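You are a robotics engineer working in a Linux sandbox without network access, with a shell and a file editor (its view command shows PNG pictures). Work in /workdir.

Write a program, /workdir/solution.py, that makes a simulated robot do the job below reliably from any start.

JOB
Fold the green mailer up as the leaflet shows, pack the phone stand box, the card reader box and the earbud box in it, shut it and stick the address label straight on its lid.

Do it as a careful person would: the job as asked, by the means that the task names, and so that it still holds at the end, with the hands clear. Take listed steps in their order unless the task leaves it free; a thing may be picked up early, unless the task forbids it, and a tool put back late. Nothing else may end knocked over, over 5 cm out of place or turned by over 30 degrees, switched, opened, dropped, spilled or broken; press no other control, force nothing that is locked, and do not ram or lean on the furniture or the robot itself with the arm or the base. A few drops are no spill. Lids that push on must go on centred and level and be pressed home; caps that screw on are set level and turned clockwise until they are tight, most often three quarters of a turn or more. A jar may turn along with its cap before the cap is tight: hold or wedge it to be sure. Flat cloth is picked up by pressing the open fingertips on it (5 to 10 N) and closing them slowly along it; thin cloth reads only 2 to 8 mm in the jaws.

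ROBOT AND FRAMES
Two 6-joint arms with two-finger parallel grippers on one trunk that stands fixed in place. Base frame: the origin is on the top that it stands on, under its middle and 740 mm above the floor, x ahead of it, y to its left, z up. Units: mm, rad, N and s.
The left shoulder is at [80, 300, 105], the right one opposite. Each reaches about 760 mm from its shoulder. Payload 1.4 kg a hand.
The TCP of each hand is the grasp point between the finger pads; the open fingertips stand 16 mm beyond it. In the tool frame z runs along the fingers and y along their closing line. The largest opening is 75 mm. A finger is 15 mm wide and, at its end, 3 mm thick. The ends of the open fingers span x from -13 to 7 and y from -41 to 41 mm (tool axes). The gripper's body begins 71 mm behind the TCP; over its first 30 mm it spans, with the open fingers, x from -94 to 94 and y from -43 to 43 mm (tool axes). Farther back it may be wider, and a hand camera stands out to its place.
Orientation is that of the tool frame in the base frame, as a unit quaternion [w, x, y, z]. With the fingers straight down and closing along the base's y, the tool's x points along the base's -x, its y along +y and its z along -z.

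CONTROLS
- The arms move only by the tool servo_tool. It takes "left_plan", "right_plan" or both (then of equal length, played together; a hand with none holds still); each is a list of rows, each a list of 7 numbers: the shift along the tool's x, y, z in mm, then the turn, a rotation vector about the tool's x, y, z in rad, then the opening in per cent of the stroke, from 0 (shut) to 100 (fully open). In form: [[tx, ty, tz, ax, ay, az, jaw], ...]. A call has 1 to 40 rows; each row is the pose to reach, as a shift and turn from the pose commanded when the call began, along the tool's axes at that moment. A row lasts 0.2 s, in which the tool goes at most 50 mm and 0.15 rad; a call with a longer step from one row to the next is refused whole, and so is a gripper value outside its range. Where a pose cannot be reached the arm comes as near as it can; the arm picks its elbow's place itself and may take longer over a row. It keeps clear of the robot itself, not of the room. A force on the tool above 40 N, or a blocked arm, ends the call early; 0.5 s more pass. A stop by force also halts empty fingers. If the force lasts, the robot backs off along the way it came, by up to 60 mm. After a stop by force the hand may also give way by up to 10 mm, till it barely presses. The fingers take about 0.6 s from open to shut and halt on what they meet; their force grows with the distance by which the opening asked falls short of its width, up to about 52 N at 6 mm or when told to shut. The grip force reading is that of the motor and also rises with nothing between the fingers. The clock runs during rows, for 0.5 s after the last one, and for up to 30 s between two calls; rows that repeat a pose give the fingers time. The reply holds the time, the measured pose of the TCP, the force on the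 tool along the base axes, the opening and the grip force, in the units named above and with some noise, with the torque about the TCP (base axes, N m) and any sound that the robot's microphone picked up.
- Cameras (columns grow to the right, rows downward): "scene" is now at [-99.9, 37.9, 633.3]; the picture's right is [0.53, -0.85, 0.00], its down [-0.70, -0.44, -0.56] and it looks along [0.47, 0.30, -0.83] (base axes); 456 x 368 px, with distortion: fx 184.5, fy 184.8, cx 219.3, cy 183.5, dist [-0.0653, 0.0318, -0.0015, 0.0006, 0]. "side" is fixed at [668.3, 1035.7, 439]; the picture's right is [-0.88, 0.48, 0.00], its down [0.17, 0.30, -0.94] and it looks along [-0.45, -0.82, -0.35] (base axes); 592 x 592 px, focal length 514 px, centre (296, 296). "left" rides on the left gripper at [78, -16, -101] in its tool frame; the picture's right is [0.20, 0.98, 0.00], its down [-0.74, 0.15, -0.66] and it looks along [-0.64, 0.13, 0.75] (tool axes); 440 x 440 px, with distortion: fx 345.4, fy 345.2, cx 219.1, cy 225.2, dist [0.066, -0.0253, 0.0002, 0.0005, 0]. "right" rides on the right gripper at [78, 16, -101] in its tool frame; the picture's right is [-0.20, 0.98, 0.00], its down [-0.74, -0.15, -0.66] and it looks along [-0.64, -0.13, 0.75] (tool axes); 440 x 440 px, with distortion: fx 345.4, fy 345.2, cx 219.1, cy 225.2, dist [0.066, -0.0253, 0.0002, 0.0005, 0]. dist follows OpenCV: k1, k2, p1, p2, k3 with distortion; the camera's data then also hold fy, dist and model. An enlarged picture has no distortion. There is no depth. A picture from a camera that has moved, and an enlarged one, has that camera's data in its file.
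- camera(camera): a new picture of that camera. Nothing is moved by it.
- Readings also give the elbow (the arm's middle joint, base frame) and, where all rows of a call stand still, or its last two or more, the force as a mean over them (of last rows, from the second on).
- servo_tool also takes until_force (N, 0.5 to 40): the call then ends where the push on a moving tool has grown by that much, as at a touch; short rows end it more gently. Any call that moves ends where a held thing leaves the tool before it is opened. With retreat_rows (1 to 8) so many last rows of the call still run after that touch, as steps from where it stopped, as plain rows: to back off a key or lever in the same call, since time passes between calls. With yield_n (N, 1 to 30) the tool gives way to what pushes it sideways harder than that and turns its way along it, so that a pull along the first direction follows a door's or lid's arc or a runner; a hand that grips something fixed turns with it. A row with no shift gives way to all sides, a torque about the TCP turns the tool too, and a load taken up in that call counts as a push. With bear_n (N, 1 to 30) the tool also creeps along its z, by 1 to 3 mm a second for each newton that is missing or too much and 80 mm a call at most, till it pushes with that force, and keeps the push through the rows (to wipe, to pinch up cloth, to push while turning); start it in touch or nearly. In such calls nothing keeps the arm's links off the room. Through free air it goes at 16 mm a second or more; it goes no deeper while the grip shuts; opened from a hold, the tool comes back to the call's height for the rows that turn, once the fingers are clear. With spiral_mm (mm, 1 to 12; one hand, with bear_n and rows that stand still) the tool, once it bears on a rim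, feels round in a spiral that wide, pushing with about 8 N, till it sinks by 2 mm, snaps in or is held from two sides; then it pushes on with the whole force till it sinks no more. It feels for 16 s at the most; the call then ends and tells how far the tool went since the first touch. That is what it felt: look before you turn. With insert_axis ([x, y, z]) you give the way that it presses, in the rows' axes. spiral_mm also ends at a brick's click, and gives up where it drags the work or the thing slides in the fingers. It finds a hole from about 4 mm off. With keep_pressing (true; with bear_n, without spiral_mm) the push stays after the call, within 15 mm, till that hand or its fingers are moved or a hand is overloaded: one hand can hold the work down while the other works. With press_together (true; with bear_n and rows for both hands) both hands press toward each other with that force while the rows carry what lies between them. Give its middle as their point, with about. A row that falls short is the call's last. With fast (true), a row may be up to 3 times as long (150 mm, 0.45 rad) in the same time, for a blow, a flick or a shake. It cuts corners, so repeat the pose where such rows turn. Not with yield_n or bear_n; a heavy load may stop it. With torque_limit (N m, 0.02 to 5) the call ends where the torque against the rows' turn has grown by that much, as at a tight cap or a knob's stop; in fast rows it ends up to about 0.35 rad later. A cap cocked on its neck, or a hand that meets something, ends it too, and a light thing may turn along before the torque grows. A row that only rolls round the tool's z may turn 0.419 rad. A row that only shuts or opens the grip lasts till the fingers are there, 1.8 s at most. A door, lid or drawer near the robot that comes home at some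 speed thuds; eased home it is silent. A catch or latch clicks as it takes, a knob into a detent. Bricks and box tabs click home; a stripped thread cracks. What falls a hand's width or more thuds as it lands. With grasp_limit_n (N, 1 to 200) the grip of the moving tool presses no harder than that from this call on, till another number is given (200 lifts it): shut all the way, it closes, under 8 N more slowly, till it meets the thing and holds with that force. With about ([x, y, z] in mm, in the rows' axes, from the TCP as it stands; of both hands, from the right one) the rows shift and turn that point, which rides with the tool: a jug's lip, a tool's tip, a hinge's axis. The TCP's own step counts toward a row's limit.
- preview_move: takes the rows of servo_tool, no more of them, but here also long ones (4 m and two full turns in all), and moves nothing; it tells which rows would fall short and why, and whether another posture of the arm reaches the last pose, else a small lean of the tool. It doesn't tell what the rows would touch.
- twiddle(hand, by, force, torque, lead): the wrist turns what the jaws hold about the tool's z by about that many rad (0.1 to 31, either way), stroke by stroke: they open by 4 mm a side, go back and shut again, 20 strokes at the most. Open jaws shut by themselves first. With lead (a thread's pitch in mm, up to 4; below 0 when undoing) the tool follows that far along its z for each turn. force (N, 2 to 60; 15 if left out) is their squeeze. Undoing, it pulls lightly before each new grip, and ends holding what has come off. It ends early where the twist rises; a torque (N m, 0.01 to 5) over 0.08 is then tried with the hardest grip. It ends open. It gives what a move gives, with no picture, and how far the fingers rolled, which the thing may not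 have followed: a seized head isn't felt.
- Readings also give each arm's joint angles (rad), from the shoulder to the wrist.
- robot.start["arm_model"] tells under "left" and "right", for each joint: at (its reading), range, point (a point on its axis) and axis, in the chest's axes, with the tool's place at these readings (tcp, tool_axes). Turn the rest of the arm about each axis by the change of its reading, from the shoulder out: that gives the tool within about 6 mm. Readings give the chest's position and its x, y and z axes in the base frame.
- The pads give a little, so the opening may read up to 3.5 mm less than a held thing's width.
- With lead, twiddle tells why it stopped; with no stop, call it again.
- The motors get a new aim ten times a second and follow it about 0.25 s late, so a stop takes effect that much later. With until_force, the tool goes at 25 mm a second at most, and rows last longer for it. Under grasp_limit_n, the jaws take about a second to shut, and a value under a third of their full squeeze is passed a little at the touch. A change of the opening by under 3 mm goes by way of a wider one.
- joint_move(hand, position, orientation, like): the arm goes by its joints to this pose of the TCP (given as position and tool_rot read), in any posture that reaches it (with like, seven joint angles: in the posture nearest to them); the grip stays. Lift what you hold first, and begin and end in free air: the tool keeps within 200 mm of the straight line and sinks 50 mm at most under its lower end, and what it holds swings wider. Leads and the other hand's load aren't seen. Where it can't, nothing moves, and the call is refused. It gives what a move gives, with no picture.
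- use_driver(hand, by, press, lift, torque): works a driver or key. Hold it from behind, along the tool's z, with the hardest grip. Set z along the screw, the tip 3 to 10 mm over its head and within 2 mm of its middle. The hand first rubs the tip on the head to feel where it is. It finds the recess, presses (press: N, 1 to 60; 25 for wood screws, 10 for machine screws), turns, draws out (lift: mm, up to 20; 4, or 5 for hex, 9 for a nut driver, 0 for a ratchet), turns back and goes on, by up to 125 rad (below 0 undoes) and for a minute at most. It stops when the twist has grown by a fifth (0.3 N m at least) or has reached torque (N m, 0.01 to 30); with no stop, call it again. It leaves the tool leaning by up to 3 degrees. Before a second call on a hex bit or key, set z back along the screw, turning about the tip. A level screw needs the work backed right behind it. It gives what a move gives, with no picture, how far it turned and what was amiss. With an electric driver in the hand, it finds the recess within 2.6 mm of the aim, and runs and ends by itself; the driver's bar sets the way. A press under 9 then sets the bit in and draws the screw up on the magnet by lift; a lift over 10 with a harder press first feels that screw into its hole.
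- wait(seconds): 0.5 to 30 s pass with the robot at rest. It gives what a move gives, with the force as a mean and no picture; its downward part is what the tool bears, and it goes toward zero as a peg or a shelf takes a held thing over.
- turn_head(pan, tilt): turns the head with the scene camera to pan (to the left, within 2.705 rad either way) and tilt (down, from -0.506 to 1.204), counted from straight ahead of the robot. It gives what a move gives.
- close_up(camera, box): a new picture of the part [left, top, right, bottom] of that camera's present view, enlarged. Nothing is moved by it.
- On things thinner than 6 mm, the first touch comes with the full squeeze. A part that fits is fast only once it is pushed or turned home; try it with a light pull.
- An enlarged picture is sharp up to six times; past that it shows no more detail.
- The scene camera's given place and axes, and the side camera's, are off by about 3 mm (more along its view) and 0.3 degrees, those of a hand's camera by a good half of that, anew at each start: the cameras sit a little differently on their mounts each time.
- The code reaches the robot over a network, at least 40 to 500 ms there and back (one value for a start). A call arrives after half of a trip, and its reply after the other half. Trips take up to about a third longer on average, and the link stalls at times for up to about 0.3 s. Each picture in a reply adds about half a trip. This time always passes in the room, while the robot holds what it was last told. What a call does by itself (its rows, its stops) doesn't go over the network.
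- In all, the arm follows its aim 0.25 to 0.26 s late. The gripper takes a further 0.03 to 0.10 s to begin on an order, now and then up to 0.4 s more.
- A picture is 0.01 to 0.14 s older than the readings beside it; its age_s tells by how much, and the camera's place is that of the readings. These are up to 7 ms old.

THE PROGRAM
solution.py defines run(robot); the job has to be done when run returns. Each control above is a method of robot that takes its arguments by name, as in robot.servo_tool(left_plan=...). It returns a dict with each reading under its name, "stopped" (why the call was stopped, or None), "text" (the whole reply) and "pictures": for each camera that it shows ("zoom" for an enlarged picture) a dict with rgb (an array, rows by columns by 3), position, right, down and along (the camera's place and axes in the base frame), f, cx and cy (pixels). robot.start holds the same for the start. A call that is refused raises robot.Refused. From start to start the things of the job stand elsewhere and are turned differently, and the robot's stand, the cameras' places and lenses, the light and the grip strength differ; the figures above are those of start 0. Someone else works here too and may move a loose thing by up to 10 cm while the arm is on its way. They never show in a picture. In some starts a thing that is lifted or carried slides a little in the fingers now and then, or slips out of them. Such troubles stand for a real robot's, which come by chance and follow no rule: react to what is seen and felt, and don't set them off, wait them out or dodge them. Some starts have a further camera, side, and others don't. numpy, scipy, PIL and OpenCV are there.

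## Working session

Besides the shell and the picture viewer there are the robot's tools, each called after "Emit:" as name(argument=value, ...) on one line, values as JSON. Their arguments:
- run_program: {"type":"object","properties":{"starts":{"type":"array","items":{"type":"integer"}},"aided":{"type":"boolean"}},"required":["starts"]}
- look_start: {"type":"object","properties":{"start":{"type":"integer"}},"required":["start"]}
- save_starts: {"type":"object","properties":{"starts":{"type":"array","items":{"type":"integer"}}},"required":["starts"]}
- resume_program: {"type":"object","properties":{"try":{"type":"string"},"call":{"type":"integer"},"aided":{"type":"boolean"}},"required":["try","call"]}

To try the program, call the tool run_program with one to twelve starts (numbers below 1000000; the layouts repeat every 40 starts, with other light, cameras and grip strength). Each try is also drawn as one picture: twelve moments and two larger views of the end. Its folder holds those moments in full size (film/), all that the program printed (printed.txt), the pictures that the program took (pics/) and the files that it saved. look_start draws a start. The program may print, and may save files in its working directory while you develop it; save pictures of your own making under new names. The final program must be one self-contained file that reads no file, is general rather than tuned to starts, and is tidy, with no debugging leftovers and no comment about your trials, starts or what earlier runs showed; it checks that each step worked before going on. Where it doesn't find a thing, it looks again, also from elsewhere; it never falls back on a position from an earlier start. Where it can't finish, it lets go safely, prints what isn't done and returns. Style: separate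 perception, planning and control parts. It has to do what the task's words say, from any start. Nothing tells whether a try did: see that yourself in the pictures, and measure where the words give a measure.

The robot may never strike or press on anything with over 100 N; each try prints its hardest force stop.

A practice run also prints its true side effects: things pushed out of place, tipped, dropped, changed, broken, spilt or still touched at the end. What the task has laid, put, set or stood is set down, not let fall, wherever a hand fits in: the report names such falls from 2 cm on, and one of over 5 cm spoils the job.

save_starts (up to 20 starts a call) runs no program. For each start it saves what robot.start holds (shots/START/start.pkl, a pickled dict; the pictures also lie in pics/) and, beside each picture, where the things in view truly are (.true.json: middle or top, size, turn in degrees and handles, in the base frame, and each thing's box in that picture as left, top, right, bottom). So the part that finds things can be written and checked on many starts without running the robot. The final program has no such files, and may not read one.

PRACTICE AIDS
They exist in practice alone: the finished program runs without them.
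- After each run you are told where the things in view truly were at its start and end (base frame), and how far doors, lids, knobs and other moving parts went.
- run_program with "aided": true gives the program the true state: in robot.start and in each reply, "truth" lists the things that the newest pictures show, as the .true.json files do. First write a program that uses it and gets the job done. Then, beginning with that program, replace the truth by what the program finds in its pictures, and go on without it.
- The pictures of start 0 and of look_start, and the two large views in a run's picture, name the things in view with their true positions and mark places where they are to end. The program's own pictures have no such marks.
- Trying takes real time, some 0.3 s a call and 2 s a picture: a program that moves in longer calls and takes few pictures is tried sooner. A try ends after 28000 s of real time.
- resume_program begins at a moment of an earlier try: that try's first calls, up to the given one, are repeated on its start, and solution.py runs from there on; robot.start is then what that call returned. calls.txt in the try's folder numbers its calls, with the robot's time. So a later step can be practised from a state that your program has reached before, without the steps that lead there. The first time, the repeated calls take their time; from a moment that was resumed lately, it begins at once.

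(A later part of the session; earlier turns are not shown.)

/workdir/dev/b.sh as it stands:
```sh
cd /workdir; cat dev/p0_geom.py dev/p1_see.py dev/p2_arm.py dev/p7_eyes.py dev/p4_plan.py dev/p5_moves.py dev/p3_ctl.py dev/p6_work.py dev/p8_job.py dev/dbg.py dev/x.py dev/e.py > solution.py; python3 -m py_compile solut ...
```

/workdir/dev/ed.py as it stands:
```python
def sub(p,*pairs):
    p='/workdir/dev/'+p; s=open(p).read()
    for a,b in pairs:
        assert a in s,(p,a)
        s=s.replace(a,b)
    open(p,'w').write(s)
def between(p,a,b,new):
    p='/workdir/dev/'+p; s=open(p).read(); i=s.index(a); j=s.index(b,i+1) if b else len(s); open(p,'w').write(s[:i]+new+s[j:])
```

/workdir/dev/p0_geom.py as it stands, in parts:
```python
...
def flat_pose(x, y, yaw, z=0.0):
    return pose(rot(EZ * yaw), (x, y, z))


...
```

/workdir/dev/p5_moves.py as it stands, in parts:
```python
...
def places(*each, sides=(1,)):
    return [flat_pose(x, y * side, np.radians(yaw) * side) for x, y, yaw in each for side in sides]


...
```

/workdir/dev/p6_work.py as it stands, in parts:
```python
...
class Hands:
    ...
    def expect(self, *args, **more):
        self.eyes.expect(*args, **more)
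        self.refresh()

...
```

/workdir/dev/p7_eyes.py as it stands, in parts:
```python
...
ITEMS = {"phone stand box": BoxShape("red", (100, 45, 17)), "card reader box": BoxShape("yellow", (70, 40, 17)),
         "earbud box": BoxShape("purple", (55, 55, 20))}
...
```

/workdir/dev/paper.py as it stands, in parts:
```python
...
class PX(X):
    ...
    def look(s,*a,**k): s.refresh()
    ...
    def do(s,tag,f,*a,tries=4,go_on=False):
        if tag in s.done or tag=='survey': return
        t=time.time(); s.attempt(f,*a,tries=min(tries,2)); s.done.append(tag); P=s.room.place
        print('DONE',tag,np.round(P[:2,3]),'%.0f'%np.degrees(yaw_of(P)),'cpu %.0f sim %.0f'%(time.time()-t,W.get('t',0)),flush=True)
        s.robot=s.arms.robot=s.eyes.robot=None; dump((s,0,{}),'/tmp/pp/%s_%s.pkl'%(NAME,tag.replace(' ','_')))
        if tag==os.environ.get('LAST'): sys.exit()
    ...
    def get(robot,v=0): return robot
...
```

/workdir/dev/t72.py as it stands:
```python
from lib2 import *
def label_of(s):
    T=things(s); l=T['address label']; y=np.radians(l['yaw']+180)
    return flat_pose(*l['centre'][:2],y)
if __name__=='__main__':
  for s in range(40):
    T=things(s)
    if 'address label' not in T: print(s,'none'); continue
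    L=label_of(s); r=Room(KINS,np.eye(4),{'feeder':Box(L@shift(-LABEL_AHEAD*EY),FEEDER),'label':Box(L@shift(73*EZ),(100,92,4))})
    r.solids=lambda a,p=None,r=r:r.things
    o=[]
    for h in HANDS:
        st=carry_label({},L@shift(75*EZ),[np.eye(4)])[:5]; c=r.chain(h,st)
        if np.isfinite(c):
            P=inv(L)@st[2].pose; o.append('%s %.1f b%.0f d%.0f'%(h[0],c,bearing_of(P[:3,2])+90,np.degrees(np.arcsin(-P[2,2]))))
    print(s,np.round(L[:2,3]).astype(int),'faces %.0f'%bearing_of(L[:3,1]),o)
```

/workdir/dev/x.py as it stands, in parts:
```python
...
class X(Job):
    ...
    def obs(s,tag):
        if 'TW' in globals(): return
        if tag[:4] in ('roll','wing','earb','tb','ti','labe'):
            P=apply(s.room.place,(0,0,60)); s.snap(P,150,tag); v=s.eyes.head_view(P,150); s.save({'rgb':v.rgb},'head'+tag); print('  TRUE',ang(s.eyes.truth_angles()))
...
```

```bash
cd /workdir; sed -n 1,525p dev/p5_moves.py
```

```text
# ----------------------------------------------------------------------------
# Planning, part 3: the folds as stations in the mailer's frame
# ----------------------------------------------------------------------------

SIDES = {"+": 1, "-": -1}
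OVERFOLD = 151.0
PRESS = 25.0  # N with which the card is held on the table
BITE = 17.0  # how far from a free edge a panel is pushed
# Flaps that are first lifted by a pinch: their length, and the places along the crease where an edge can be had.
FLAPS = {"front": (65.0, (-75, -50, -25, 25, 50, 75)), "inner+": (65.5, (0,)), "inner-": (65.5, (0,))}


def opposite(tag):
    return "-" if tag == "+" else "+"


def rest_after(angle):
    """Where a crease comes to rest after it has been bent to an angle for a moment."""
    return 5 + max(angle - 17, 0) / 1.8


def outward(name):
    """The way from a flat panel's crease to its free edge."""
    return np.cross(EZ, PANELS[name].axis)


def bearing_of(v):
    return np.degrees(np.arctan2(v[1], v[0]))


def face(name, angles, flat):
    """Where a flat place on a panel's outer face lies at these angles, and the way into the card there."""
    T = panel_poses(np.eye(4), angles)[name]
    return apply(T, (flat[0], flat[1], 0)), T[:3, 2]


def moved(poses, by):
    """The poses shifted by a vector, or each by its own."""
    poses = poses.copy()
    poses[:, :3, 3] += by
    return poses


def wall_at(angles, wall, angle):
    """The angles with a wall folded. Far over, the floor's corners bend its ears back."""
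    back = -np.interp(angle, (118, 128, 149, 158), (0, 22, 45, 71))
    return {**angles, wall: angle, **{f"{wall} ear{tag}": min(back, angles.get(f"{wall} ear{tag}", 0)) for tag in SIDES}}


def side_at(angles, tag, outer, roll):
    """The angles with an outer wall raised and its inner wall rolled over by so much in all, which draws the other walls upright."""
    ears = {ear: max(angles.get(ear, 0), outer) for ear in ("front ear" + tag, "back ear" + tag)}
    inner, walls = min(0.75 * roll, 90), {"front": 90, "back": 90} if roll > 95 else {}
    return {**angles, **ears, **walls, "outer" + tag: outer, "top" + tag: roll - inner, "inner" + tag: inner}


def poke(name, angles, flat, short=0.0, axes_=ANY_AXES, by_edge=False, **more):
    """A station at which the shut fingertips push on a panel's outer face, or stand short of it.

    By a free edge, fingers that would not get under the panel push on that edge with their flank."""
    point, push = face(name, angles, flat)
    poses, fits = touching(axes_, point, push), axes_[:, :, 2] @ push > (-0.5 if push[2] > 0.4 else -0.2)
    if by_edge:
        edge, tip = face(name, angles, flat + BITE * outward(name)[:2])[0], tip_corners(0, 0)
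        along, hinge = unit(edge - point), unit(np.cross(edge - point, push))
        flank = tip + (np.vstack([finger_points(0, side)[1] for side in (1, -1)]) - tip) * np.clip(edge[2] - 4, 6, BITE) / 21
        ahead = np.einsum("nij,ni->nj", axes_, np.cross(axes_[:, :, 2], hinge))
        low, high = (corners[(ahead @ corners.T).argmax(1)] for corners in (tip, flank))
        ridge = np.einsum("nij,nj->ni", axes_, low - high)
        slope = np.degrees(np.arctan2(-ridge @ push, -ridge @ along))
        on_edge = poses_at(axes_, edge, high)
        on_edge[:, :3, 3] += np.outer((point - on_edge[:, :3] @ [1, 0, TIP - 8, 1]) @ hinge, hinge)
        poses = np.where((slope > 0)[:, None, None], on_edge, poses)
        fits = (slope < 80) & (slope > -130) & (np.abs(axes_[:, :, 2] @ hinge) < 0.8)
        more.setdefault("grip", (name,))
        push = unit(push - along * max(push[2] - 0.3, 0) * 1.6)
    away = unit(push * [1, 1, 0]) if push[2] > 0 and by_edge else push
    return Station(moved(poses, -short * away), 0.0, angles, touch=(name,), push=None if short else push,
                   spot=(1, 0, TIP), bias=np.where(fits, 0.0, np.inf), **more)


def pinch(name, angles, along, most):
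    """Lifts a flat flap: one fingertip presses the card down by the crease, the other takes the edge round."""
    panel, u, length = PANELS[name], outward(name), FLAPS[name][0]
    opening, inner = length + 9.5, panel.pivot * [1, 1, 0] + along * panel.axis - 4.5 * u
    lean, flip = grid(np.radians(np.arange(-24, 25, 8)), (1, -1))
    upright = np.array([rot(u * a) @ axes(-EZ, y=u * f) for a, f in zip(lean, flip)])
    flaps = (name, panel.parent, "outer+", "outer-")

    def at(roll, height, width, **more):
        turned = rot(panel.axis * np.radians(roll)) @ upright
        spots = np.c_[np.where(lean * flip > 0, -4, 6) * (lean != 0) + (lean == 0), -flip * width / 2, np.full(len(flip), TIP)]
        shape = {**angles, name: max(angles.get(name, 0), roll + 3)}
        return Station(poses_at(turned, inner + height * EZ, spots), width, shape, touch=("table", *flaps), grip=(name,), **more)

    return [at(0, 60, opening, bias=12 * lean ** 2 + (55 - most) / 4, tag="above"), at(0, 14, opening, keep=True, tag="near"),
            at(-6, 8, opening, keep=True), at(0, CARD, opening, keep=True, tag="down", press=PRESS)] + \
        [at(roll, CARD, length + 4, keep=True, tag="lift", press=PRESS) for roll in np.linspace(0, most, 6)[1:]]


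def by_wall(angles, states):
    """Takes the front wall between the fingers and leads the mailer through some states, each a tag, a place and angles."""
    along, lean, flip = grid(np.arange(-75, 76, 25), np.radians(np.arange(-48, 49, 12)), (1, -1))
    turned = np.array([rot(EX * a) @ axes(-EZ, y=EX * f) for a, f in zip(lean, flip)])
    poses = poses_at(turned, np.c_[np.full(len(lean), HALF_X), along, np.full(len(lean), 28)], (0, 0, TIP))
    held = Station(poses, CARD, {**angles, "front": 90}, grip=("front", "front ear+", "front ear-"))

    def astride(shape, **more):
        wide = np.clip(24 + 66 * np.cos(np.radians(shape["front"])), 30, FULL)
        at = moved(poses, (wide / 2 - 9 - 6 * (shape["front"] > 75)) * EX - 6 * (shape["front"] < 60) * EZ)
        return held.like(at, opening=wide, angles=shape, tag="astride", **more), held.like(moved(at, 55 * EZ), opening=wide, angles=shape, tag="above", **more)

    stations = [*astride(angles)[::-1], held.like(poses, tag="grip")]
    stations[0].keep, stations[0].bias = False, 3 * lean ** 2 + np.abs(along) / 100
    for tag, place, shape in states:
        T = turn_about(PANELS["front"].pivot, PANELS["front"].axis * np.radians(shape["front"] - 90))
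        stations.append(held.like(T @ poses, place=place, angles=shape, tag=tag, touch=("table",)))
    return stations + list(astride({**shape, "front": 90 if states[0][0] == "over" else max(angles["front"], 45)}, place=place))


def slide_by_wall(angles, path):
    return by_wall(angles, [("slide", place, {**angles, "front": 90}) for place in path])


def bend_front(angles, place, most):
    states = [("over", place, wall_at(angles, "front", a)) for a in np.linspace(90, most, 5)[1:]]
    return by_wall(angles, states + [("upright", place, {**angles, "front": 90, "front ear+": -18, "front ear-": -18})])


def crease_back(angles, place, most):
    """Tips the floor up round the back crease, and sets it down again with the back wall at the angle it has kept."""
    def tipped(tag, angle, back):
        T = place @ turn_about(PANELS["back"].pivot, -PANELS["back"].axis * np.radians(angle))
        return tag, T, {**angles, "back": back, "front": 90 - min(angle / 4, 12)}

    rest = rest_after(most)
    return by_wall(angles, [tipped("up", a, a) for a in np.linspace(0, most, 7)[1:]] + [tipped("down", a, rest) for a in np.linspace(rest, 0, 4)])


def curl_side(angles, tag):
    """Pushes a lifted inner wall over till it takes the outer wall up with it."""
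    name, s = "inner" + tag, SIDES[tag]
    first = angles.get("outer" + tag, 0), angles.get("top" + tag, 0) + angles.get(name, 0)
    stations = drawn_back(poke(name, angles, (0, s * (240 - BITE)), short=12, by_edge=True, grip=(), tag="near"), 40)
    for outer, roll, y in ((0, 0, 240 - BITE), (2, 36, 240 - BITE), (6, 50, 221), (15, 55, 214), (37, 44, 210), (60, 38, 208), (80, 35, 208)):
        shape = side_at(angles, tag, max(outer, first[0]), max(roll, first[1]))
        stations.append(poke(name, shape, (0, s * y), by_edge=y > 215))
    return stations


def drawn_back(station, by):
    """A station and, before it, the same tool poses drawn back along the fingers."""
    first = station.like(moved(station.poses, -by * station.poses[:, :3, 2]), bias=station.bias, keep=False, tag="above")
    return [first, station.like(station.poses, tag=station.tag)]


def fold_back(angles, along, reach):
    """Folds the creased back wall far over by pushing on the lid just beyond its crease; the lid leads a little."""
    contact, first, name = (-reach, along), angles["back"], "lid" if reach > 128 else "back"
    stations = drawn_back(poke(name, angles, contact, short=8, tag="near"), 50)
    for a in np.linspace(first, OVERFOLD, 2 + int((OVERFOLD - first) / 12)):
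        lead = min(0.22 * min(a - first, 9 + 0.46 * a), 2.1 * (OVERFOLD - a))
        stations.append(poke(name, {**wall_at(angles, "back", a), "lid": lead * (name == "lid")}, contact))
    return stations


def fold_ear(angles, name, goal=138.0):
    """Pushes an ear round, low down, where the push hardly bends its wall."""
    flat, first = (78 * (1 if "front" in name else -1), 147 * SIDES[name[-1]]), angles.get(name, 0)
    stations = [poke(name, angles, flat, short=14, tag="near")]
    return stations + [poke(name, {**angles, name: a}, flat) for a in np.linspace(first, goal, 2 + int((goal - first) / 22))]


def fold_wing(angles, name, goal):
    """Pushes a wing round; the lid gives a little to the push."""
    flat, first = (-180, 134 * SIDES[name[-1]]), angles.get(name, 0)
    stations = [poke(name, angles, flat, short=16, tag="near"), poke(name, angles, flat)]
    for a in np.linspace(first, goal, 2 + int((goal - first) / 22))[1:]:
        stations.append(poke(name, {**angles, name: a, "lid": angles.get("lid", 0) + 7 * np.cos(np.radians(a))}, flat))
    return stations


def bend_tuck(angles, s, most):
    """Takes the tuck flap by one side and bends it."""
    lean, flip = grid(np.radians(np.arange(-40, 41, 10)), (1, -1))
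    grips = poses_at(np.array([rot(EZ * a) @ axes(-s * EY, y=EZ * f) for a, f in zip(lean, flip)]), np.array([-277, s * 69, CARD / 2]), (1, 0, TIP))
    first, rest = angles.get("tuck", 0), rest_after(most)

    def at(tuck, opening=CARD, out=0, **more):
        shape = {**angles, "tuck": tuck}
        return Station(panel_poses(np.eye(4), shape)["tuck"] @ moved(grips, s * out * EY), opening, shape, grip=("tuck", "lid"), keep=True, **more)

    stations = [at(first, 44, 50, tag="above", bias=2 * lean ** 2), at(first, 44, tag="astride"), at(first, tag="grip")]
    stations[0].keep = False
    stations += [at(a, tag="bend") for a in (*np.linspace(first, most, 5)[1:], (most + rest) / 2, rest)]
    return stations + [at(rest, 26, tag="astride"), at(rest, 26, 44, tag="above")]


def tuck_in(angles, side):
    """One fingertip bends the tuck flap in. The other comes to bear on the lid, and takes it down once the flap is in the box."""
    lean, y = grid(np.radians(np.arange(-48, 49, 8)), (-40, -20, 0, 20, 40))
    first = angles.get("lid", 0), angles.get("tuck", 0)

    def at(lid, tuck, slope=None, opening=None, short=0.0, by="tuck", **more):
        shape = {**angles, "lid": lid, "tuck": tuck}
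        (point, push), (rear, down) = face("tuck", shape, (-287, 0)), face("lid", shape, (-210, 0))
        across = unit(point - rear) if slope is None else rot(EY * np.radians(slope)) @ EX
        opening = np.linalg.norm(point - rear) if opening is None else opening
        turned = np.array([rot(across * a) @ axes(np.cross(EY, across), y=side * across) for a in lean])
        finger, point, push = (side, point, push) if by == "tuck" else (-side, rear, down)
        poses = moved(touching(turned, point - short * push, push, opening, finger), np.outer(y, EY))
        return Station(poses, opening, shape, touch=("tuck", "lid"), grip=("tuck", "lid") if tuck > 80 else (),
                       spot=tip_corners(opening, finger).mean(0), keep=True, **more)

    stations = [at(*first, -10, 74, short=18, bias=3 * lean ** 2 + np.abs(y) / 40, tag="near")]
    stations[0].keep = False
    stations += [at(max(lid, first[0]), max(tuck, first[1]), -10, opening, tag="bend") for lid, tuck, opening in (
        (*first, 74), (5, 72, 72), (12, 88, 66), (20, 104, 56))]
    stations += [at(max(lid, first[0]), tuck, tag="bend") for lid, tuck in ((28, 116), (42, 119), (54, 121), (63, 121), (71, 121))]
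    stations += [at(73, 108, 22, 58, by="lid", tag="free"), at(76, 103, 6, 70, by="lid", tag="free"), at(83, 97, 4, 70, by="lid", tag="free")]
    return stations + [at(90, 90, 4, 70, by="lid", tag="shut"), at(90, 90, 4, 70, short=45, by="lid", tag="off")]


LABEL_BEND = (0, 15.3, 0)  # the label's overhang bends about this line along its x


def carry_label(angles, source, targets):
    """Takes the label by a corner of its overhang, peels it off and lays it at one of some poses, all in the mailer's frame.

    The fingers lie in the plane of the overhang, bent up. The far edge droops and sticks first, so they come down in an arc round that."""
    bearing, flip, up, lay, target = grid(np.arange(-100, 101, 10), (90, -90), np.radians((0, 12, 24, 36, 48, 60, 70, 78)), np.radians((12, 24, 36)), np.arange(len(targets)))
    grips, targets = poses_at(tool_axes(bearing - 90, 0, flip), np.array([34, 35, 0]), (1, 0, TIP)), np.array(targets)[target]
    taken, laid = (T @ np.array([turn_about(LABEL_BEND, EX * a) for a in turns]) @ grips for T, turns in ((source, up), (targets, lay)))
    under = moved(taken, np.outer(np.sin(up), 4 * source[:3, 1] - 19.7 * EZ) + EZ)
    length, back = LABEL_BEND[1] + LABEL.size[1] / 2, -laid[:, :3, 2]
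    bias = (bearing / 70) ** 2 + (up - 0.35) ** 2 + 2 * lay + target * 0.1

    def lowered(height):
        return moved(laid, (height + 1) * EZ - (length - np.sqrt(length ** 2 - np.clip(height - 10, 0, 45) ** 2)) * targets[:, :3, 1])

    stations = [Station(moved(under, 28 * source[:3, 1] + 5 * EZ), 32.0, angles, bias=bias, tag="above")]
    stations += [Station(poses, opening, angles, grip=("label", "lid"), keep=True, tag=tag) for poses, opening, tag in (
        (under, 32.0, "under"), (taken, 0.0, "take"), (moved(taken, 40 * EZ), 0.0, "peel"), (moved(taken, 90 * EZ), 0.0, "peel"),
        *((lowered(height), 0.0, "lay") for height in (90, 55, 45, 35, 20, 0)),
        (moved(laid, 5 * EZ), 10.0, "open"), (moved(laid, 5 * EZ + 28 * back), 10.0, "off"), (moved(laid, 25 * EZ + 50 * back), 10.0, "off"))]
    stations[5].swing = np.inf
    return stations


def roll_side(angles, tag, side):
    """One fingertip rolls the inner wall over and down while the other comes to back the outer wall."""
    name, s = "inner" + tag, SIDES[tag]
    lean, x = grid(np.radians(np.arange(-36, 37, 6)), (-10, 0, 10, 20))
    walls = (name, "top" + tag, "outer" + tag, "front ear" + tag, "back ear" + tag)
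    first = angles.get("outer" + tag, 0), angles.get("top" + tag, 0) + angles.get(name, 0)

    def at(outer, roll, tilt, short=0.0, **more):
        shape = side_at(angles, tag, outer, roll)
        tilt = np.radians(tilt)
        across = s * np.cos(tilt) * EY - np.sin(tilt) * EZ
        point, push = face(name, shape, (0, s * np.interp(roll, (60, 150), (224, 213))))
        back, back_push = face("outer" + tag, shape, (0, s * 150))
        opening = min(FULL, (back - point) @ back_push / (across @ back_push) + np.interp(roll, (60, 125, 180), (14, 3, 0)))
        turned = np.array([rot(across * s * a) @ axes(np.cross(across, s * EX), y=-side * across) for a in lean])
        corners = finger_points(opening, side)[0]
        poses = touching(turned, point - short * push, push, opening, side)
        return Station(moved(poses, np.outer(x, EX)), opening, shape, touch=walls, grip=walls if roll > 115 else (),
                       push=None if short else push, spot=corners.mean(0), **more)

    start = np.clip(112 - sum(first), 30, 60)
    stations = [at(*first, start, short=16, bias=2 * lean ** 2 + np.abs(x) / 20, tag="near")]
    for share, outer, roll in ((0, *first), (0.3, 72, 32), (0.6, 88, 52), (0.8, 90, 76), (1, 90, 100)):
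        stations.append(at(max(outer, first[0]), max(roll, first[1]), start + (26 - start) * share, keep=True))
    stations += [at(90, roll, tilt, keep=True) for roll, tilt in ((118, 20), (135, 14), (150, 8), (165, 3))]
    stations.append(at(90, 180, 0, keep=True, tag="squeeze"))
    last = stations[-1]
    return stations + [last.like(last.poses, opening=26.0, tag="open"), last.like(moved(last.poses, 24 * EZ + 12 * EX), opening=26.0, tag="off")]


def transfer(angles, size, source, targets, rise):
    """Takes a box across its width from one pose to one of some others, over which it comes down by a shift, all in the mailer's frame."""
    turn, lean, target = grid(np.arange(4) if size[0] < 60 else (0, 2), np.radians(np.arange(-45, 46, 9)), np.arange(len(targets)))
    grips = poses_at(np.array([rot(EZ * t * np.pi / 2) @ rot(EY * a) @ axes(-EZ, y=EY) for t, a in zip(turn, lean)]),
                     np.outer(4 + 6 * np.abs(lean), EZ), (1, 0, TIP))
    taken, put = source @ grips, np.array(targets)[target] @ grips
    wide, snug = min(size[1] + 22, FULL), size[1] + 9
    return [Station(moved(taken, 45 * EZ), wide, angles, bias=5 * lean ** 2 + target * 0.02, tag="above")] + [
        Station(poses, opening, angles, touch=("table",), grip=("pile",), keep=True, tag=tag) for poses, opening, tag in (
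            (taken, wide, "take"), (moved(taken, 40 * EZ), size[1], "lifted"), (moved(put, rise), size[1], "over"),
            (moved(put, 14 * EZ), size[1], "near"), (put, snug, "put"), (moved(put, rise), snug, "off"))]


HOLD_AXES = all_axes((90, 77, 64, 51, 40))[::2]


def drag(room, angles, name, by):
    """Draws a box over the table by a shift, with the shut fingertips on its top."""
    box, back = room.things[name], inv(room.place)
    poses = touching(HOLD_AXES, apply(back @ box.pose, box.size[2] * EZ), -EZ)
    first = Station(moved(poses, 25 * EZ), 0.0, angles, touch=(name,), bias=3 * (1 + poses[:, 2, 2]), tag="above")
    ways = np.linspace((0, 0, 0), by, 2 + int(np.linalg.norm(by) / 50))
    return [first] + [first.like(moved(poses, back[:3, :3] @ way), things={name: Box(shift(way) @ box.pose, box.size)}) for way in (*ways, by + 25 * EZ)]


def shove(room, angles, side, path):
    """Pushes the feeder through some places, with both open fingertips on one of its four sides."""
    tilt, dip, flip = grid(np.radians((-30, -15, 0, 15, 30)), (20, 35, 50, 62, 74, 85), (0, 180))
    turned = np.array([rot(EX * a) for a in tilt]) @ tool_axes(0, dip, flip)
    poses, stations = touching(turned, np.array([-FEEDER[side % 2] / 2, 0, 30]), EX, FULL), []
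    for place, short in ((path[0], 20), *((place, 0) for place in path), (path[-1], 20)):
        T = inv(room.place) @ place @ flat_pose(0, 0, side * np.pi / 2)
        stations.append(Station(T @ moved(poses, -short * EX), FULL, angles, touch=("feeder",), push=None if short else T[:3, 0],
                                bias=3 * tilt ** 2 + (dip / 60) ** 2, keep=bool(stations)))
        stations[-1].things = feeder_solids(place)
    return stations


def shove_path(place, side, distance, drift, turn):
    """The places that the feeder passes when pushed on a side: it may drift sideways, and turn by so many rad a mm."""
    count, face = 1 + int(distance / 35), rot(EZ * side * np.pi / 2)
    step = pose(rot(EZ * turn * distance / count), face @ rot(EZ * turn * distance / count / 2) @ [1, drift, 0] * distance / count)
    return [place @ np.linalg.matrix_power(step, i) for i in range(count + 1)]


def hold_down(room, places, during, under="floor"):
    """Presses a panel down with the shut fingers at one of some places, the first being liked best, during another hand's stations."""
    places = [xy for xy in places if room.inland(apply(room.place, (*xy, 0))) > 8]
    if not places:
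        return None
    height = face("lid", during[-1].angles, (-190, 0))[0][2] if under == "lid" else CARD + room.filled
    poses = np.vstack([touching(HOLD_AXES, np.array([x, y, height]), -EZ) for x, y in places])
    bias = 3 * (1 + poses[:, 2, 2]) + np.repeat(np.arange(len(places)), len(HOLD_AXES)) * 0.5
    picked = sorted({0, *np.linspace(len(during) // 2, len(during) - 1, 4).astype(int)})
    stations = []
    for each in (during[i] for i in picked[::-1]):
        T = panel_poses(np.eye(4), each.angles)["back" if under == "back" else "floor"]
        stations.append(Station(T @ poses, 0.0, each.angles, touch=(under, "outer+", "outer-", "table"),
                                bias=0.0 if stations else bias, keep=bool(stations), tag="down", press=PRESS))
        stations[-1].place = each.place
    return stations + [stations[-1].like(moved(poses, 14 * EZ), tag="near")]


def hold_ear(angles, name, during):
    """Takes a back ear from above and presses it on the floor, so that the back wall is upright during another hand's stations."""
    s, (lean, flip) = SIDES[name[-1]], grid(np.radians(np.arange(-10, 81, 10)), (1, -1))
    grips = poses_at(np.array([rot(-s * EZ * a) @ axes(EX, y=EZ * f) for a, f in zip(lean, flip)]), np.array([-98, s * 136, CARD / 2]), (1, 0, TIP))
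    upright = {"back": 91, name: np.clip(angles[name], 75, 100)}

    def at(shape, opening=CARD, out=0, **more):
        poses = panel_poses(np.eye(4), shape)[name] @ moved(grips, -out * grips[:, :3, 2])
        return Station(poses, opening, shape, touch=("back",), grip=(name,), keep=True, **more)

    stations = [at({**each.angles, **upright}, tag="down", press=15) for each in during[::-4]]
    stations[0].keep, stations[0].bias = False, (lean - 0.5) ** 2
    return stations + [at(angles, tag="grip"), at(angles, 30, tag="astride"), at(angles, 30, 45, tag="near")]


def places(*each, sides=(1,)):
    return [flat_pose(x, y * side, np.radians(yaw) * side) for x, y, yaw in each for side in sides]


# Places for the mailer at which the arms' joints allow a move; some come with their mirror images.
BOTH = (1, -1)
FLAT_PLACES = places((355, 20, -20), (345, 35, -25), (320, 20, -20), (355, 80, -20), sides=BOTH) + places((310, 0, 0))
BACK_PLACES = places((365, -80, -20), (345, -110, -25), (335, -60, -80), (320, -80, -90), (365, -90, 0), sides=BOTH)
EAR_PLACES = places((310, 0, 0), (335, 0, 0)) + places((320, 20, -20), sides=BOTH)
SIDE_PLACES = {tag: places((280, 0, 140), (300, -50, 137), (300, 70, 152), (260, -40, 135), sides=[-s]) for tag, s in SIDES.items()}
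WING_PLACES = {tag: places((300, 0, 0), (300, 70, 0), (290, 90, 180), (280, -95, 150), (290, 60, -30), sides=[-s]) for tag, s in SIDES.items()}
PACK_PLACES = places((280, 0, -140), (290, 50, -100), (300, 90, -50), sides=BOTH)
LID_PLACES = places((290, -90, -150), (325, -80, -130), (345, 80, -30), (290, -110, 0), sides=BOTH)
WORK_PLACES = [FLAT_PLACES[0], EAR_PLACES[0], SIDE_PLACES["+"][0], SIDE_PLACES["-"][0]]
ANY_PLACES = places(*itertools.product((250, 300, 350), (-100, -35, 35, 100), range(0, 360, 30)))


class Plan:
    """Which hand works along which stations, and where the other holds the mailer."""

    def __init__(self, cost, hand, stations, holder=None):
        self.cost, self.hand, self.stations, self.holder = cost, hand, stations, holder


def other(hand):
    return HANDS[1 - HANDS.index(hand)]


def side_of(room, hand):
    """On which side of the mailer a hand works when the arms do not cross."""
    return np.sign(room.kins[hand].side * room.place[1, 1])


def plan_move(room, variants, holds=None):
    """The best of some variants of a move, each a list of stations, with either hand; None if there is none.

    holds(stations) gives the stations of the hand that keeps the mailer still meanwhile."""
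    found = []
    for hand in HANDS:
        for stations in variants(side_of(room, hand)):
            cost = room.chain(hand, stations)
            if np.isfinite(cost):
                found.append(Plan(cost, hand, stations))
    best = None
    for plan in sorted(found, key=lambda p: p.cost)[:5]:
        if best is not None and plan.cost > best.cost - 0.5:
            break
        if holds is not None:
            plan.holder = holds(plan.stations, side_of(room, plan.hand))
            plan.cost += 0.5 * room.chain(other(plan.hand), plan.holder, [room.sweep(plan.hand, plan.stations)]) if plan.holder else np.inf
        if plan.cost < (np.inf if best is None else best.cost):
            best = plan
    return best


def work_side(stations):
    """On which side of the mailer's middle line a move ends."""
    return 1 if apply(stations[-1].pose, (0, 0, TIP))[1] > 0 else -1


def plan_pinch(room, angles, name):
    for most in (55, 46, 38, 30):
        plan = plan_move(room, lambda side: [pinch(name, angles, along, most) for along in FLAPS[name][1]])
        if plan:
            return plan
    return None


def plan_fold_back(room, angles):
    """The lid sweeps over the floor, so the other hand holds the flat side wall next to the push."""
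    def holds(stations, side):
        return hold_down(room, [(x, -side * y) for y in (120, 140, 160) for x in (10, 30, -15)], stations)
    return plan_move(room, lambda side: [fold_back(angles, -side * along, reach) for along in (78, 45) for reach in (115, 146)], holds)


def plan_bend_front(room, angles):
    for most in (153, 149, 145):
        plan = plan_move(room, lambda side: [bend_front(angles, room.place, most)])
        if plan:
            return plan
    return None


def plan_crease_back(room, angles):
    def holds(stations, side):
        s = -work_side(stations)
        return hold_down(room, [(x, y * s) for x in (-82, -90) for y in (50, 80)], [each for each in stations if each.tag in ("grip", "up")], "back")

    if min(room.card_clearance(room.place, {**angles, "back": a}) for a in (4, 10, 20, 35, 55)) < 2:
        return None
    for most in (104, 96, 88):
        plan = plan_move(room, lambda side: [crease_back(angles, room.place, most)], holds)
        if plan:
            return plan
    return None


def plan_ear(room, angles, name):
    s = SIDES[name[-1]]
    return plan_move(room, lambda side: [fold_ear(angles, name)],
                     lambda stations, side: hold_down(room, [(0, 0), (0, -30 * s), (20, -30 * s), (0, -60 * s), (20, -60 * s)], stations))


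def plan_side(room, angles, tag, variants):
    """The other hand holds the floor, or the far side wall while that lies flat."""
    s = SIDES[tag]
    far = angles.get("outer" + opposite(tag), 0)
    places = [(x, -y * s) for y in (20, 45, 70) for x in (0, 25)] + [(x, -125 * s) for x in (0, 25) if far < 10]
    return plan_move(room, variants, lambda stations, side: hold_down(room, places, stations))


def plan_curl(room, angles, tag):
    return plan_side(room, angles, tag, lambda side: [curl_side(angles, tag)])


def plan_roll(room, angles, tag):
    """A back wall that leans out keeps its ear too high for the roll, so the other hand stands it up."""
    def variants(side):
        return [roll_side({**angles, "back": 90}, tag, finger) for finger in (1, -1)]

    if angles["back"] < 85 and angles["inner" + opposite(tag)] + angles["top" + opposite(tag)] < 150:
        return plan_move(room, variants, lambda stations, side: hold_ear(angles, "back ear" + opposite(tag), stations))
    return plan_side(room, angles, tag, variants)


def plan_wing(room, angles, name, goal=160.0):
    s = SIDES[name[-1]]
    return plan_move(room, lambda side: [fold_wing(angles, name, goal)],
                     lambda stations, side: hold_down(room, [(x, -y * s) for y in (20, 50) for x in (20, 0, 35)], stations))


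def plan_bend_tuck(room, angles):
    """The other hand holds the mailer down by the pile in it."""
    return plan_move(room, lambda side: [bend_tuck(angles, s, 106) for s in (1, -1)],
                     lambda stations, side: hold_down(room, [PILE[:2, 3]], stations, "pile"))


def plan_tuck_in(room, angles):
    return plan_move(room, lambda side: [tuck_in(angles, finger) for finger in (1, -1)])


SHUT = {"back": 90, "lid": 90, "tuck": 90, "wing+": 92, "wing-": 92}
LABEL_SPOT = (-1.0, 17.0)  # where the leaflet has the label's middle


def label_source(room):
    """Where the label lies, in the mailer's frame."""
    return inv(room.place) @ room.things["label"].pose @ shift(2 * EZ)


def plan_label(room, angles):
    """Plans to take the label to the shut lid. The other hand holds it down while the first comes free."""
    angles = {**angles, **SHUT}
    targets = [flat_pose(*LABEL_SPOT, yaw, face("lid", angles, (-190, 0))[0][2]) for yaw in (-np.pi / 2, np.pi / 2)]

    def holds(stations, side):
        off = np.sign(apply(stations[-4].pose, (0, 0, TIP))[:2] - LABEL_SPOT)
        return hold_down(room, [LABEL_SPOT - off * xy for xy in ((0, 0), (0, 33), (30, 0), (30, 33))], stations[-4:], "lid")
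    return plan_move(room, lambda side: [carry_label(angles, label_source(room), targets)], holds)


def plan_finish(room, angles):
    """Plans to shut the lid, if it can then be labelled where it is."""
    return plan_label(room, angles) and plan_tuck_in(room, angles)
```

```bash
cd /workdir/dev; cat > e1.py <<'E'
from ed import *
sub('p5_moves.py',("places((280, 0, 140), (300, -50, 137), (300, 70, 152), (260, -40, 135), sides=[-s])","places((310, 0, 170), (300, -30, 180), (340, 0, 160), (300, -30, -160), (280, 0, 140), (300, 70, 152), sides=[-s])"))
E
python3 e1.py; cat > e.py <<'E'
def main(robot):
    c=(PX if 'PX' in globals() else X).get(robot,1)
    c.do('survey',c.survey)
    c.do('pf',c.lift,'front',45,tries=4)
    c.do('settle',c.settle_in)
    for t in '-+': c.do('pi'+t,c.lift,'inner'+t,20,tries=3)
    c.do('bend',c.stand_front)
    c.do('crease',c.lift_back)
    c.do('back',c.stand_back)
    for n in ('front ear-','back ear-','front ear+','back ear+'): c.do(n,c.turn_ear,n)
    c.do('curl-',c.curl,'-')
    if 'turn-' in c.done and 'roll-' not in c.done and 'PX' not in globals():
        c.expect({'back':55,'outer+':11,'inner+':62,'front ear+':57,'back ear+':35,'front':85},3,flat_pose(287,60,np.radians(-30)),slip=2); c.look(); c.obs('roll')
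        c.done.remove('curl+')
        c.do('again',c.turn_ear,'back ear+',tries=2,go_on=True)
    c.snapping=70
    c.do('roll-',c.lock_side,'-',tries=1)
    c.snapping=False
    return
    c.do('curl+',c.curl,'+')
    c.do('roll+',c.lock_side,'+',tries=1)
    for t in '+-': c.do('wing'+t,c.turn_wing,'wing'+t,tries=2,go_on=True)
    for n in ITEMS: c.do(n,c.pack,n,tries=2,go_on=True)
    c.do('tb',c.crease_lid,tries=1)
    c.do('present',c.present_feeder)
    c.snapping=110
    c.do('ti',c.shut_lid,tries=1)
    c.do('label',c.stick_label,tries=1)
E
cd ..; sh dev/b.sh; ls runs/058_start25/ | grep ck_; cat dev/paper.py | head -50
```

```text
ck_back_559.6.pkl
ck_back_ear+_801.0.pkl
ck_back_ear-_700.4.pkl
ck_bend_408.5.pkl
ck_crease_469.9.pkl
ck_curl+_897.9.pkl
ck_curl-_847.9.pkl
ck_front_ear+_757.8.pkl
ck_front_ear-_628.0.pkl
ck_park_card_143.8.pkl
ck_park_earb_177.7.pkl
ck_park_phon_117.5.pkl
ck_pf_235.0.pkl
ck_pi+_364.5.pkl
ck_pi-_332.7.pkl
ck_slide_265.0.pkl
ck_survey_71.7.pkl
ck_turn-_990.1.pkl
"""paper run: planning only. usage: paper.py start|ckfile [firsttag]"""
from lib2 import *
from t72 import label_of
exec(open('/workdir/dev/e.py').read())
W={'w':2.0}
def send(s,rows,**o):
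    for h,e in rows.items():
        a=s.arm[h]; a.q_aim,a.give,a.jaw=e[-1]; a.q=a.q_aim.copy(); a.opening=a.jaw if a.jaw>0.5 else W['w']*W.get(h,0)
    W['t']=W.get('t',0)+0.2*len(e)+1
Arms.send=send; Arms.wait=lambda s,t:W.__setitem__('t',W.get('t',0)+t); Arms.settle=lambda *a,**k:None
class PE(Eyes):
    def track(s,*a,**k): return True
    fit=find_box=sees_top=track
    hand_view=head_view=whole_view=turn_head=lambda s,*a:None
    doubt=lambda s,n:0
def wrapw(name,w):
    f=getattr(Hands,name)
    def g(s,plan,*a):
        W['w']=w(s,*a); W[plan.hand]=1; W[other(plan.hand)]=0
        return f(s,plan,*a)
    setattr(Hands,name,g)
_th=Hands.take_hold
def th(s,h,*a): W['w']=2.0; W[h]=1; W[other(h)]=0; return _th(s,h,*a)
Hands.take_hold=th
wrapw('transfer',lambda s,n:ITEMS[n].size[1]); wrapw('pinch',lambda s,*a:50); wrapw('take_label',lambda s:0); wrapw('roll',lambda s,t:9); wrapw('fold',lambda s,*a:0); wrapw('drag',lambda s,*a:0)
class PX(X):
    def press(s,h,T,f,spot=None): s.step(h,[Goal(T)]); return T
    def trace(s,*a): pass
    def look(s,*a,**k): s.refresh()
    def look_round(s): s.refresh()
    def locate(s,*a): s.refresh()
    def confirm(s,h,least): s.expect({n:max(a+6,s.angles[n]) for n,a in least.items() if 'inner' not in n or a<100})
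    def snap(s,*a,**k): pass
    tell=snap
    def slide(s,plan): X.slide(s,plan); P=s.room.place; print('    slid',plan.hand,np.round(P[:2,3]),'%.0f'%np.degrees(yaw_of(P)))
    def fetch(s,n,p):
        a=s.eyes.belief[n]; r=X.fetch(s,n,p); print('    fetch',n[:5],np.round(a[:2]),r,np.round(s.eyes.belief[n][:2])); return r
    def do(s,tag,f,*a,tries=4,go_on=False):
        if tag in s.done or tag=='survey': return
        t=time.time(); s.attempt(f,*a,tries=min(tries,2)); s.done.append(tag); P=s.room.place
        print('DONE',tag,np.round(P[:2,3]),'%.0f'%np.degrees(yaw_of(P)),'cpu %.0f sim %.0f'%(time.time()-t,W.get('t',0)),flush=True)
        s.robot=s.arms.robot=s.eyes.robot=None; dump((s,0,{}),'/tmp/pp/%s_%s.pkl'%(NAME,tag.replace(' ','_')))
        if tag==os.environ.get('LAST'): sys.exit()
    @staticmethod
    def get(robot,v=0): return robot
def from_ck(f):
    c=undump(f)[0]; adapt(c); fix(c); c.__class__=PX; c.eyes.__class__=PE; c.verbose=int(os.environ.get('V',0)); c.refresh(); return c
if __name__=='__main__':
    os.makedirs('/tmp/pp',exist_ok=True); os.chdir('/tmp/pp'); f=sys.argv[1]; NAME=f.split('/')[-2][-7:] if 'runs' in f else f.split('/')[-1].split('_')[0]
    main(from_ck(f))
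```

Emit:
resume_program(try="058_start25", call=501, aided=true)

```text
start 25: the program ran to its end; ended at 1133 s after 53 calls; force stops 0; side effects: none; picture: runs/062_start25/film.png
truly, at the start (base frame, mm): green mailer middle [312.0, 292.0, 2.0], turned 55.0 degrees; phone stand box middle [265.0, -29.0, 9.0], turned -42.0 degrees; green mailer inside top [309.0, 295.0, 3.0], turned 55.0 degrees; card reader box middle [85.0, 73.0, 9.0], turned 162.0 degrees; earbud box middle [311.0, -148.0, 10.0], turned -135.0 degrees; address label middle [118.0, 618.0, 75.0], turned 120.0 degrees; green mailer front wall middle [389.0, 239.0, 2.0], turned to 0.0 degrees (shut 90.0, open 0.0); green mailer right front ear middle [461.0, 344.0, 2.0], turned to -0.0 degrees (shut 90.0, open 0.0); green mailer right outer wall middle [390.0, 404.0, 2.0], turned to 0.0 degrees (shut 90.0, open 0.0); green mailer right wall top middle [411.0, 433.0, 2.0], turned to 0.0 degrees (shut 90.0, open 0.0); green mailer right inner wall middle [431.0, 462.0, 2.0], turned to 0.0 degrees (shut 90.0, open 0.0); green mailer back wall middle [235.0, 346.0, 2.0], turned to -0.0 degrees (shut 90.0, open 0.0); green mailer right back ear middle [309.0, 450.0, 2.0], turned to 0.0 degrees (shut 90.0, open 0.0); green mailer left front ear middle [316.0, 135.0, 2.0], turned to -0.0 degrees (shut 90.0, open 0.0); green mailer left outer wall middle [235.0, 181.0, 2.0], turned to 0.0 degrees (shut 90.0, open 0.0); green mailer left wall top middle [214.0, 151.0, 2.0], turned to 0.0 degrees (shut 90.0, open 0.0)
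truly, at the end (base frame, mm): green mailer middle [273.0, 52.0, 2.0], turned 66.0 degrees; phone stand box middle [273.0, 644.0, 9.0], turned 44.0 degrees; green mailer inside top [270.0, 54.0, 3.0], turned 66.0 degrees; card reader box middle [277.0, -325.0, 9.0], turned 179.0 degrees; earbud box middle [369.0, 717.0, 10.0], turned -45.0 degrees; address label middle [118.0, 618.0, 75.0], turned 120.0 degrees; green mailer right inner wall middle [350.0, 221.0, 47.0], turned to 55.8 degrees (shut 90.0, open 0.0); green mailer right back ear middle [262.0, 194.0, 35.0], turned to 29.2 degrees (shut 90.0, open 0.0); green mailer front wall middle [332.0, 25.0, 34.0], turned to 84.7 degrees (shut 90.0, open 0.0); green mailer right lid wing middle [197.0, 215.0, 102.0], turned to 0.5 degrees (shut 90.0, open 0.0); green mailer right wall top middle [344.0, 207.0, 16.0], turned to 0.7 degrees (shut 90.0, open 0.0); green mailer left front ear middle [265.0, -55.0, 35.0], turned to 87.3 degrees (shut 90.0, open 0.0); green mailer right outer wall middle [330.0, 175.0, 8.0], turned to 12.3 degrees (shut 90.0, open 0.0); green mailer left inner wall middle [210.0, -88.0, 90.0], turned to 21.6 degrees (shut 90.0, open 0.0); green mailer right front ear middle [359.0, 140.0, 35.0], turned to 56.2 degrees (shut 90.0, open 0.0); green mailer left wall top middle [213.0, -79.0, 56.0], turned to 1.6 degrees (shut 90.0, open 0.0)
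truly, parts that move: green mailer front wall turns from 90 (shut) to 0 (open) degrees: 0 at the start, 0 to 85.4 on the way, 84.7 at the end; green mailer right front ear turns from 90 (shut) to 0 (open) degrees: -0 at the start, -0 to 57 on the way, 56.2 at the end; green mailer right outer wall turns from 90 (shut) to 0 (open) degrees: 0 at the start, 0 to 12.5 on the way, 12.3 at the end; green mailer right wall top turns from 90 (shut) to 0 (open) degrees: 0 at the start, 0 to 2.2 on the way, 0.7 at the end; green mailer right inner wall turns from 90 (shut) to 0 (open) degrees: 0 at the start, 0 to 62 on the way, 55.8 at the end; green mailer back wall turns from 90 (shut) to 0 (open) degrees: -0 at the start, -0 to 55.8 on the way, 53.6 at the end; green mailer right back ear turns from 90 (shut) to 0 (open) degrees: 0 at the start, 0 to 46.9 on the way, 29.2 at the end; green mailer left front ear turns from 90 (shut) to 0 (open) degrees: -0 at the start, -0 to 87.4 on the way, 87.3 at the end
Trouble('no way to do it was found')
```

```bash
cd /workdir; cat runs/062_start25/log.txt | cut -c1-170 | head -70; ls runs/062_start25
```

```text
t0 986.4
resumed /workdir/runs/058_start25/ck_turn-_990.1.pkl
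   see69 scene True 256/314 err [0 1] -0.0 t0 1.4s
  TRUE front=85 back=55 fe+=57 be+=35 outer+=12 top+=2 inner+=62 fe-=87 outer-=53 top-=2
PLAN left 1.6 b-144 d77 -> b-98 d64 hold [-1.  0.]b135 d51
   see70 right True 32/33 err [-2  4] -0.1 t0 2.2s backe+=36~2(27)
  feel -0.9
  down [-1 -1  4] e [-1 -1 -3] f0 l0.0 w0.1 g44 [ 1  2 14] M[3 1] y0 t0 be+=30
   [-47 151  28] e [7 8 0] f0 l-0.3 w0.0 g44 [5 3 2] M[3 1] y0 t0 back=36 be+=30
   [-36 139  35] e [6 6 0] f0 l2.5 w0.0 g44 [-3  3  0] M[3 1] y0 t0 back=42 be+=47
   [-35 118  41] e [1 0 1] f1 l-0.6 w0.0 g44 [-5 -2 -1] M[3 1] y0 t0 back=50 be+=38
   [-32  99  44] e [ 0 -2  1] f1 l-1.4 w0.0 g44 [-1  1 -2] M[3 1] y0 t0 back=50 be+=38
   [-35  83  40] e [ 0  0 -1] f0 l0.2 w0.0 g44 [6 2 0] M[3 1] y0 t0 back=50 be+=38
   [-42  67  35] e [ 0 -1  0] f0 l-0.4 w0.0 g44 [6 1 1] M[3 1] y0 t0 back=50 be+=38
   [-43  67  34] e [ 0 -1 -1] f0 l-0.4 w0.0 g44 [3 1 1] M[2 1] y0 t0 back=50 be+=38
   see71 left True 64/87 err [-1  3] -0.8 t0 1.5s
   see72 scene True 234/281 err [0 2] 0.1 t0 0.3s
turn_ear: the back ear+ panel did not stay folded
   see73 scene True 240/292 err [0 2] 0.1 t0 0.2s
PLAN left 1.6 b0 d77 -> b-98 d64 hold [-1.  0.]b135 d51
   see74 right True 18/21 err [ 5 21] 0.7 t0 2.2s
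  feel -0.7
  down [ 1 -3  4] e [ 2 -3 -4] f0 l0.0 w0.1 g44 [ 1 -1 13] M[  3 -21] y-1 t0 back=54 be+=28
   [-59 147  26] e [0 3 1] f0 l1.3 w0.0 g44 [3 0 1] M[  3 -21] y-1 t0 back=54
   [-47 135  34] e [ 0 -1 -1] f1 l-0.4 w0.0 g44 [-3 -2 -1] M[  3 -21] y-1 t0 back=54 be+=29 inner+=56
   [-35 122  41] e [ 3  2 -1] f1 l0.9 w0.0 g44 [-3  1  0] M[  3 -21] y0 t0 back=54 be+=40 inner+=56
   [-36 104  45] e [0 1 1] f1 l1.0 w0.0 g44 [-5  0 -1] M[  3 -21] y0 t0 back=54 be+=38 inner+=56
   [-38  84  42] e [ 0  1 -1] f1 l0.3 w0.0 g43 [4 1 1] M[  3 -21] y0 t0 back=54 be+=38 inner+=56
   [-46  68  36] e [-1  1  0] f1 l-0.3 w0.0 g44 [ 5  1 -1] M[  3 -21] y0 t0 back=54 be+=38 inner+=56
   [-45  68  36] e [ 0  0 -1] f1 l-0.3 w0.0 g44 [4 0 0] M[  3 -21] y0 t0 back=54 be+=38 inner+=56
   see75 left False 18/21 err [ 6 21] -0.3 t0 4.5s backe+=80~10(30) inner+=64~4(56)
   see76 scene True 253/291 err [1 1] -0.5 t0 1.7s inner+=63~4(56)
turn_ear: the back ear+ panel did not stay folded
FAILED again
DONE again call 553 t=1102 [274.  53.] -24 front=85 back=53 fe+=56 be+=31 outer+=10 inner+=63 fe-=87 be-=87 outer-=51 top-=3 inner-=22
lock_side: no way to do it was found
Traceback (most recent call last):
  File "solution.py", line 2978, in arranged
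    return self.planned(self.arrange(places, planner, *args))
           ~~~~~~~~~~~~^^^^^^^^^^^^^^^^^^^^^^^^^^^^^^^^^^^^^^
  File "solution.py", line 3215, in planned
    plan=Job.planned(s,plan)
  File "solution.py", line 2962, in planned
    raise Trouble("no way to do it was found")
<run_path>.Trouble: no way to do it was found
calls.txt
ck_again_1101.8.pkl
film
film.png
log.txt
pics
printed.txt
s24_roll.png
s25_headroll.png
solution.py
v069.pkl
v070.pkl
v071.pkl
v072.pkl
v073.pkl
v074.pkl
v075.pkl
v076.pkl
```

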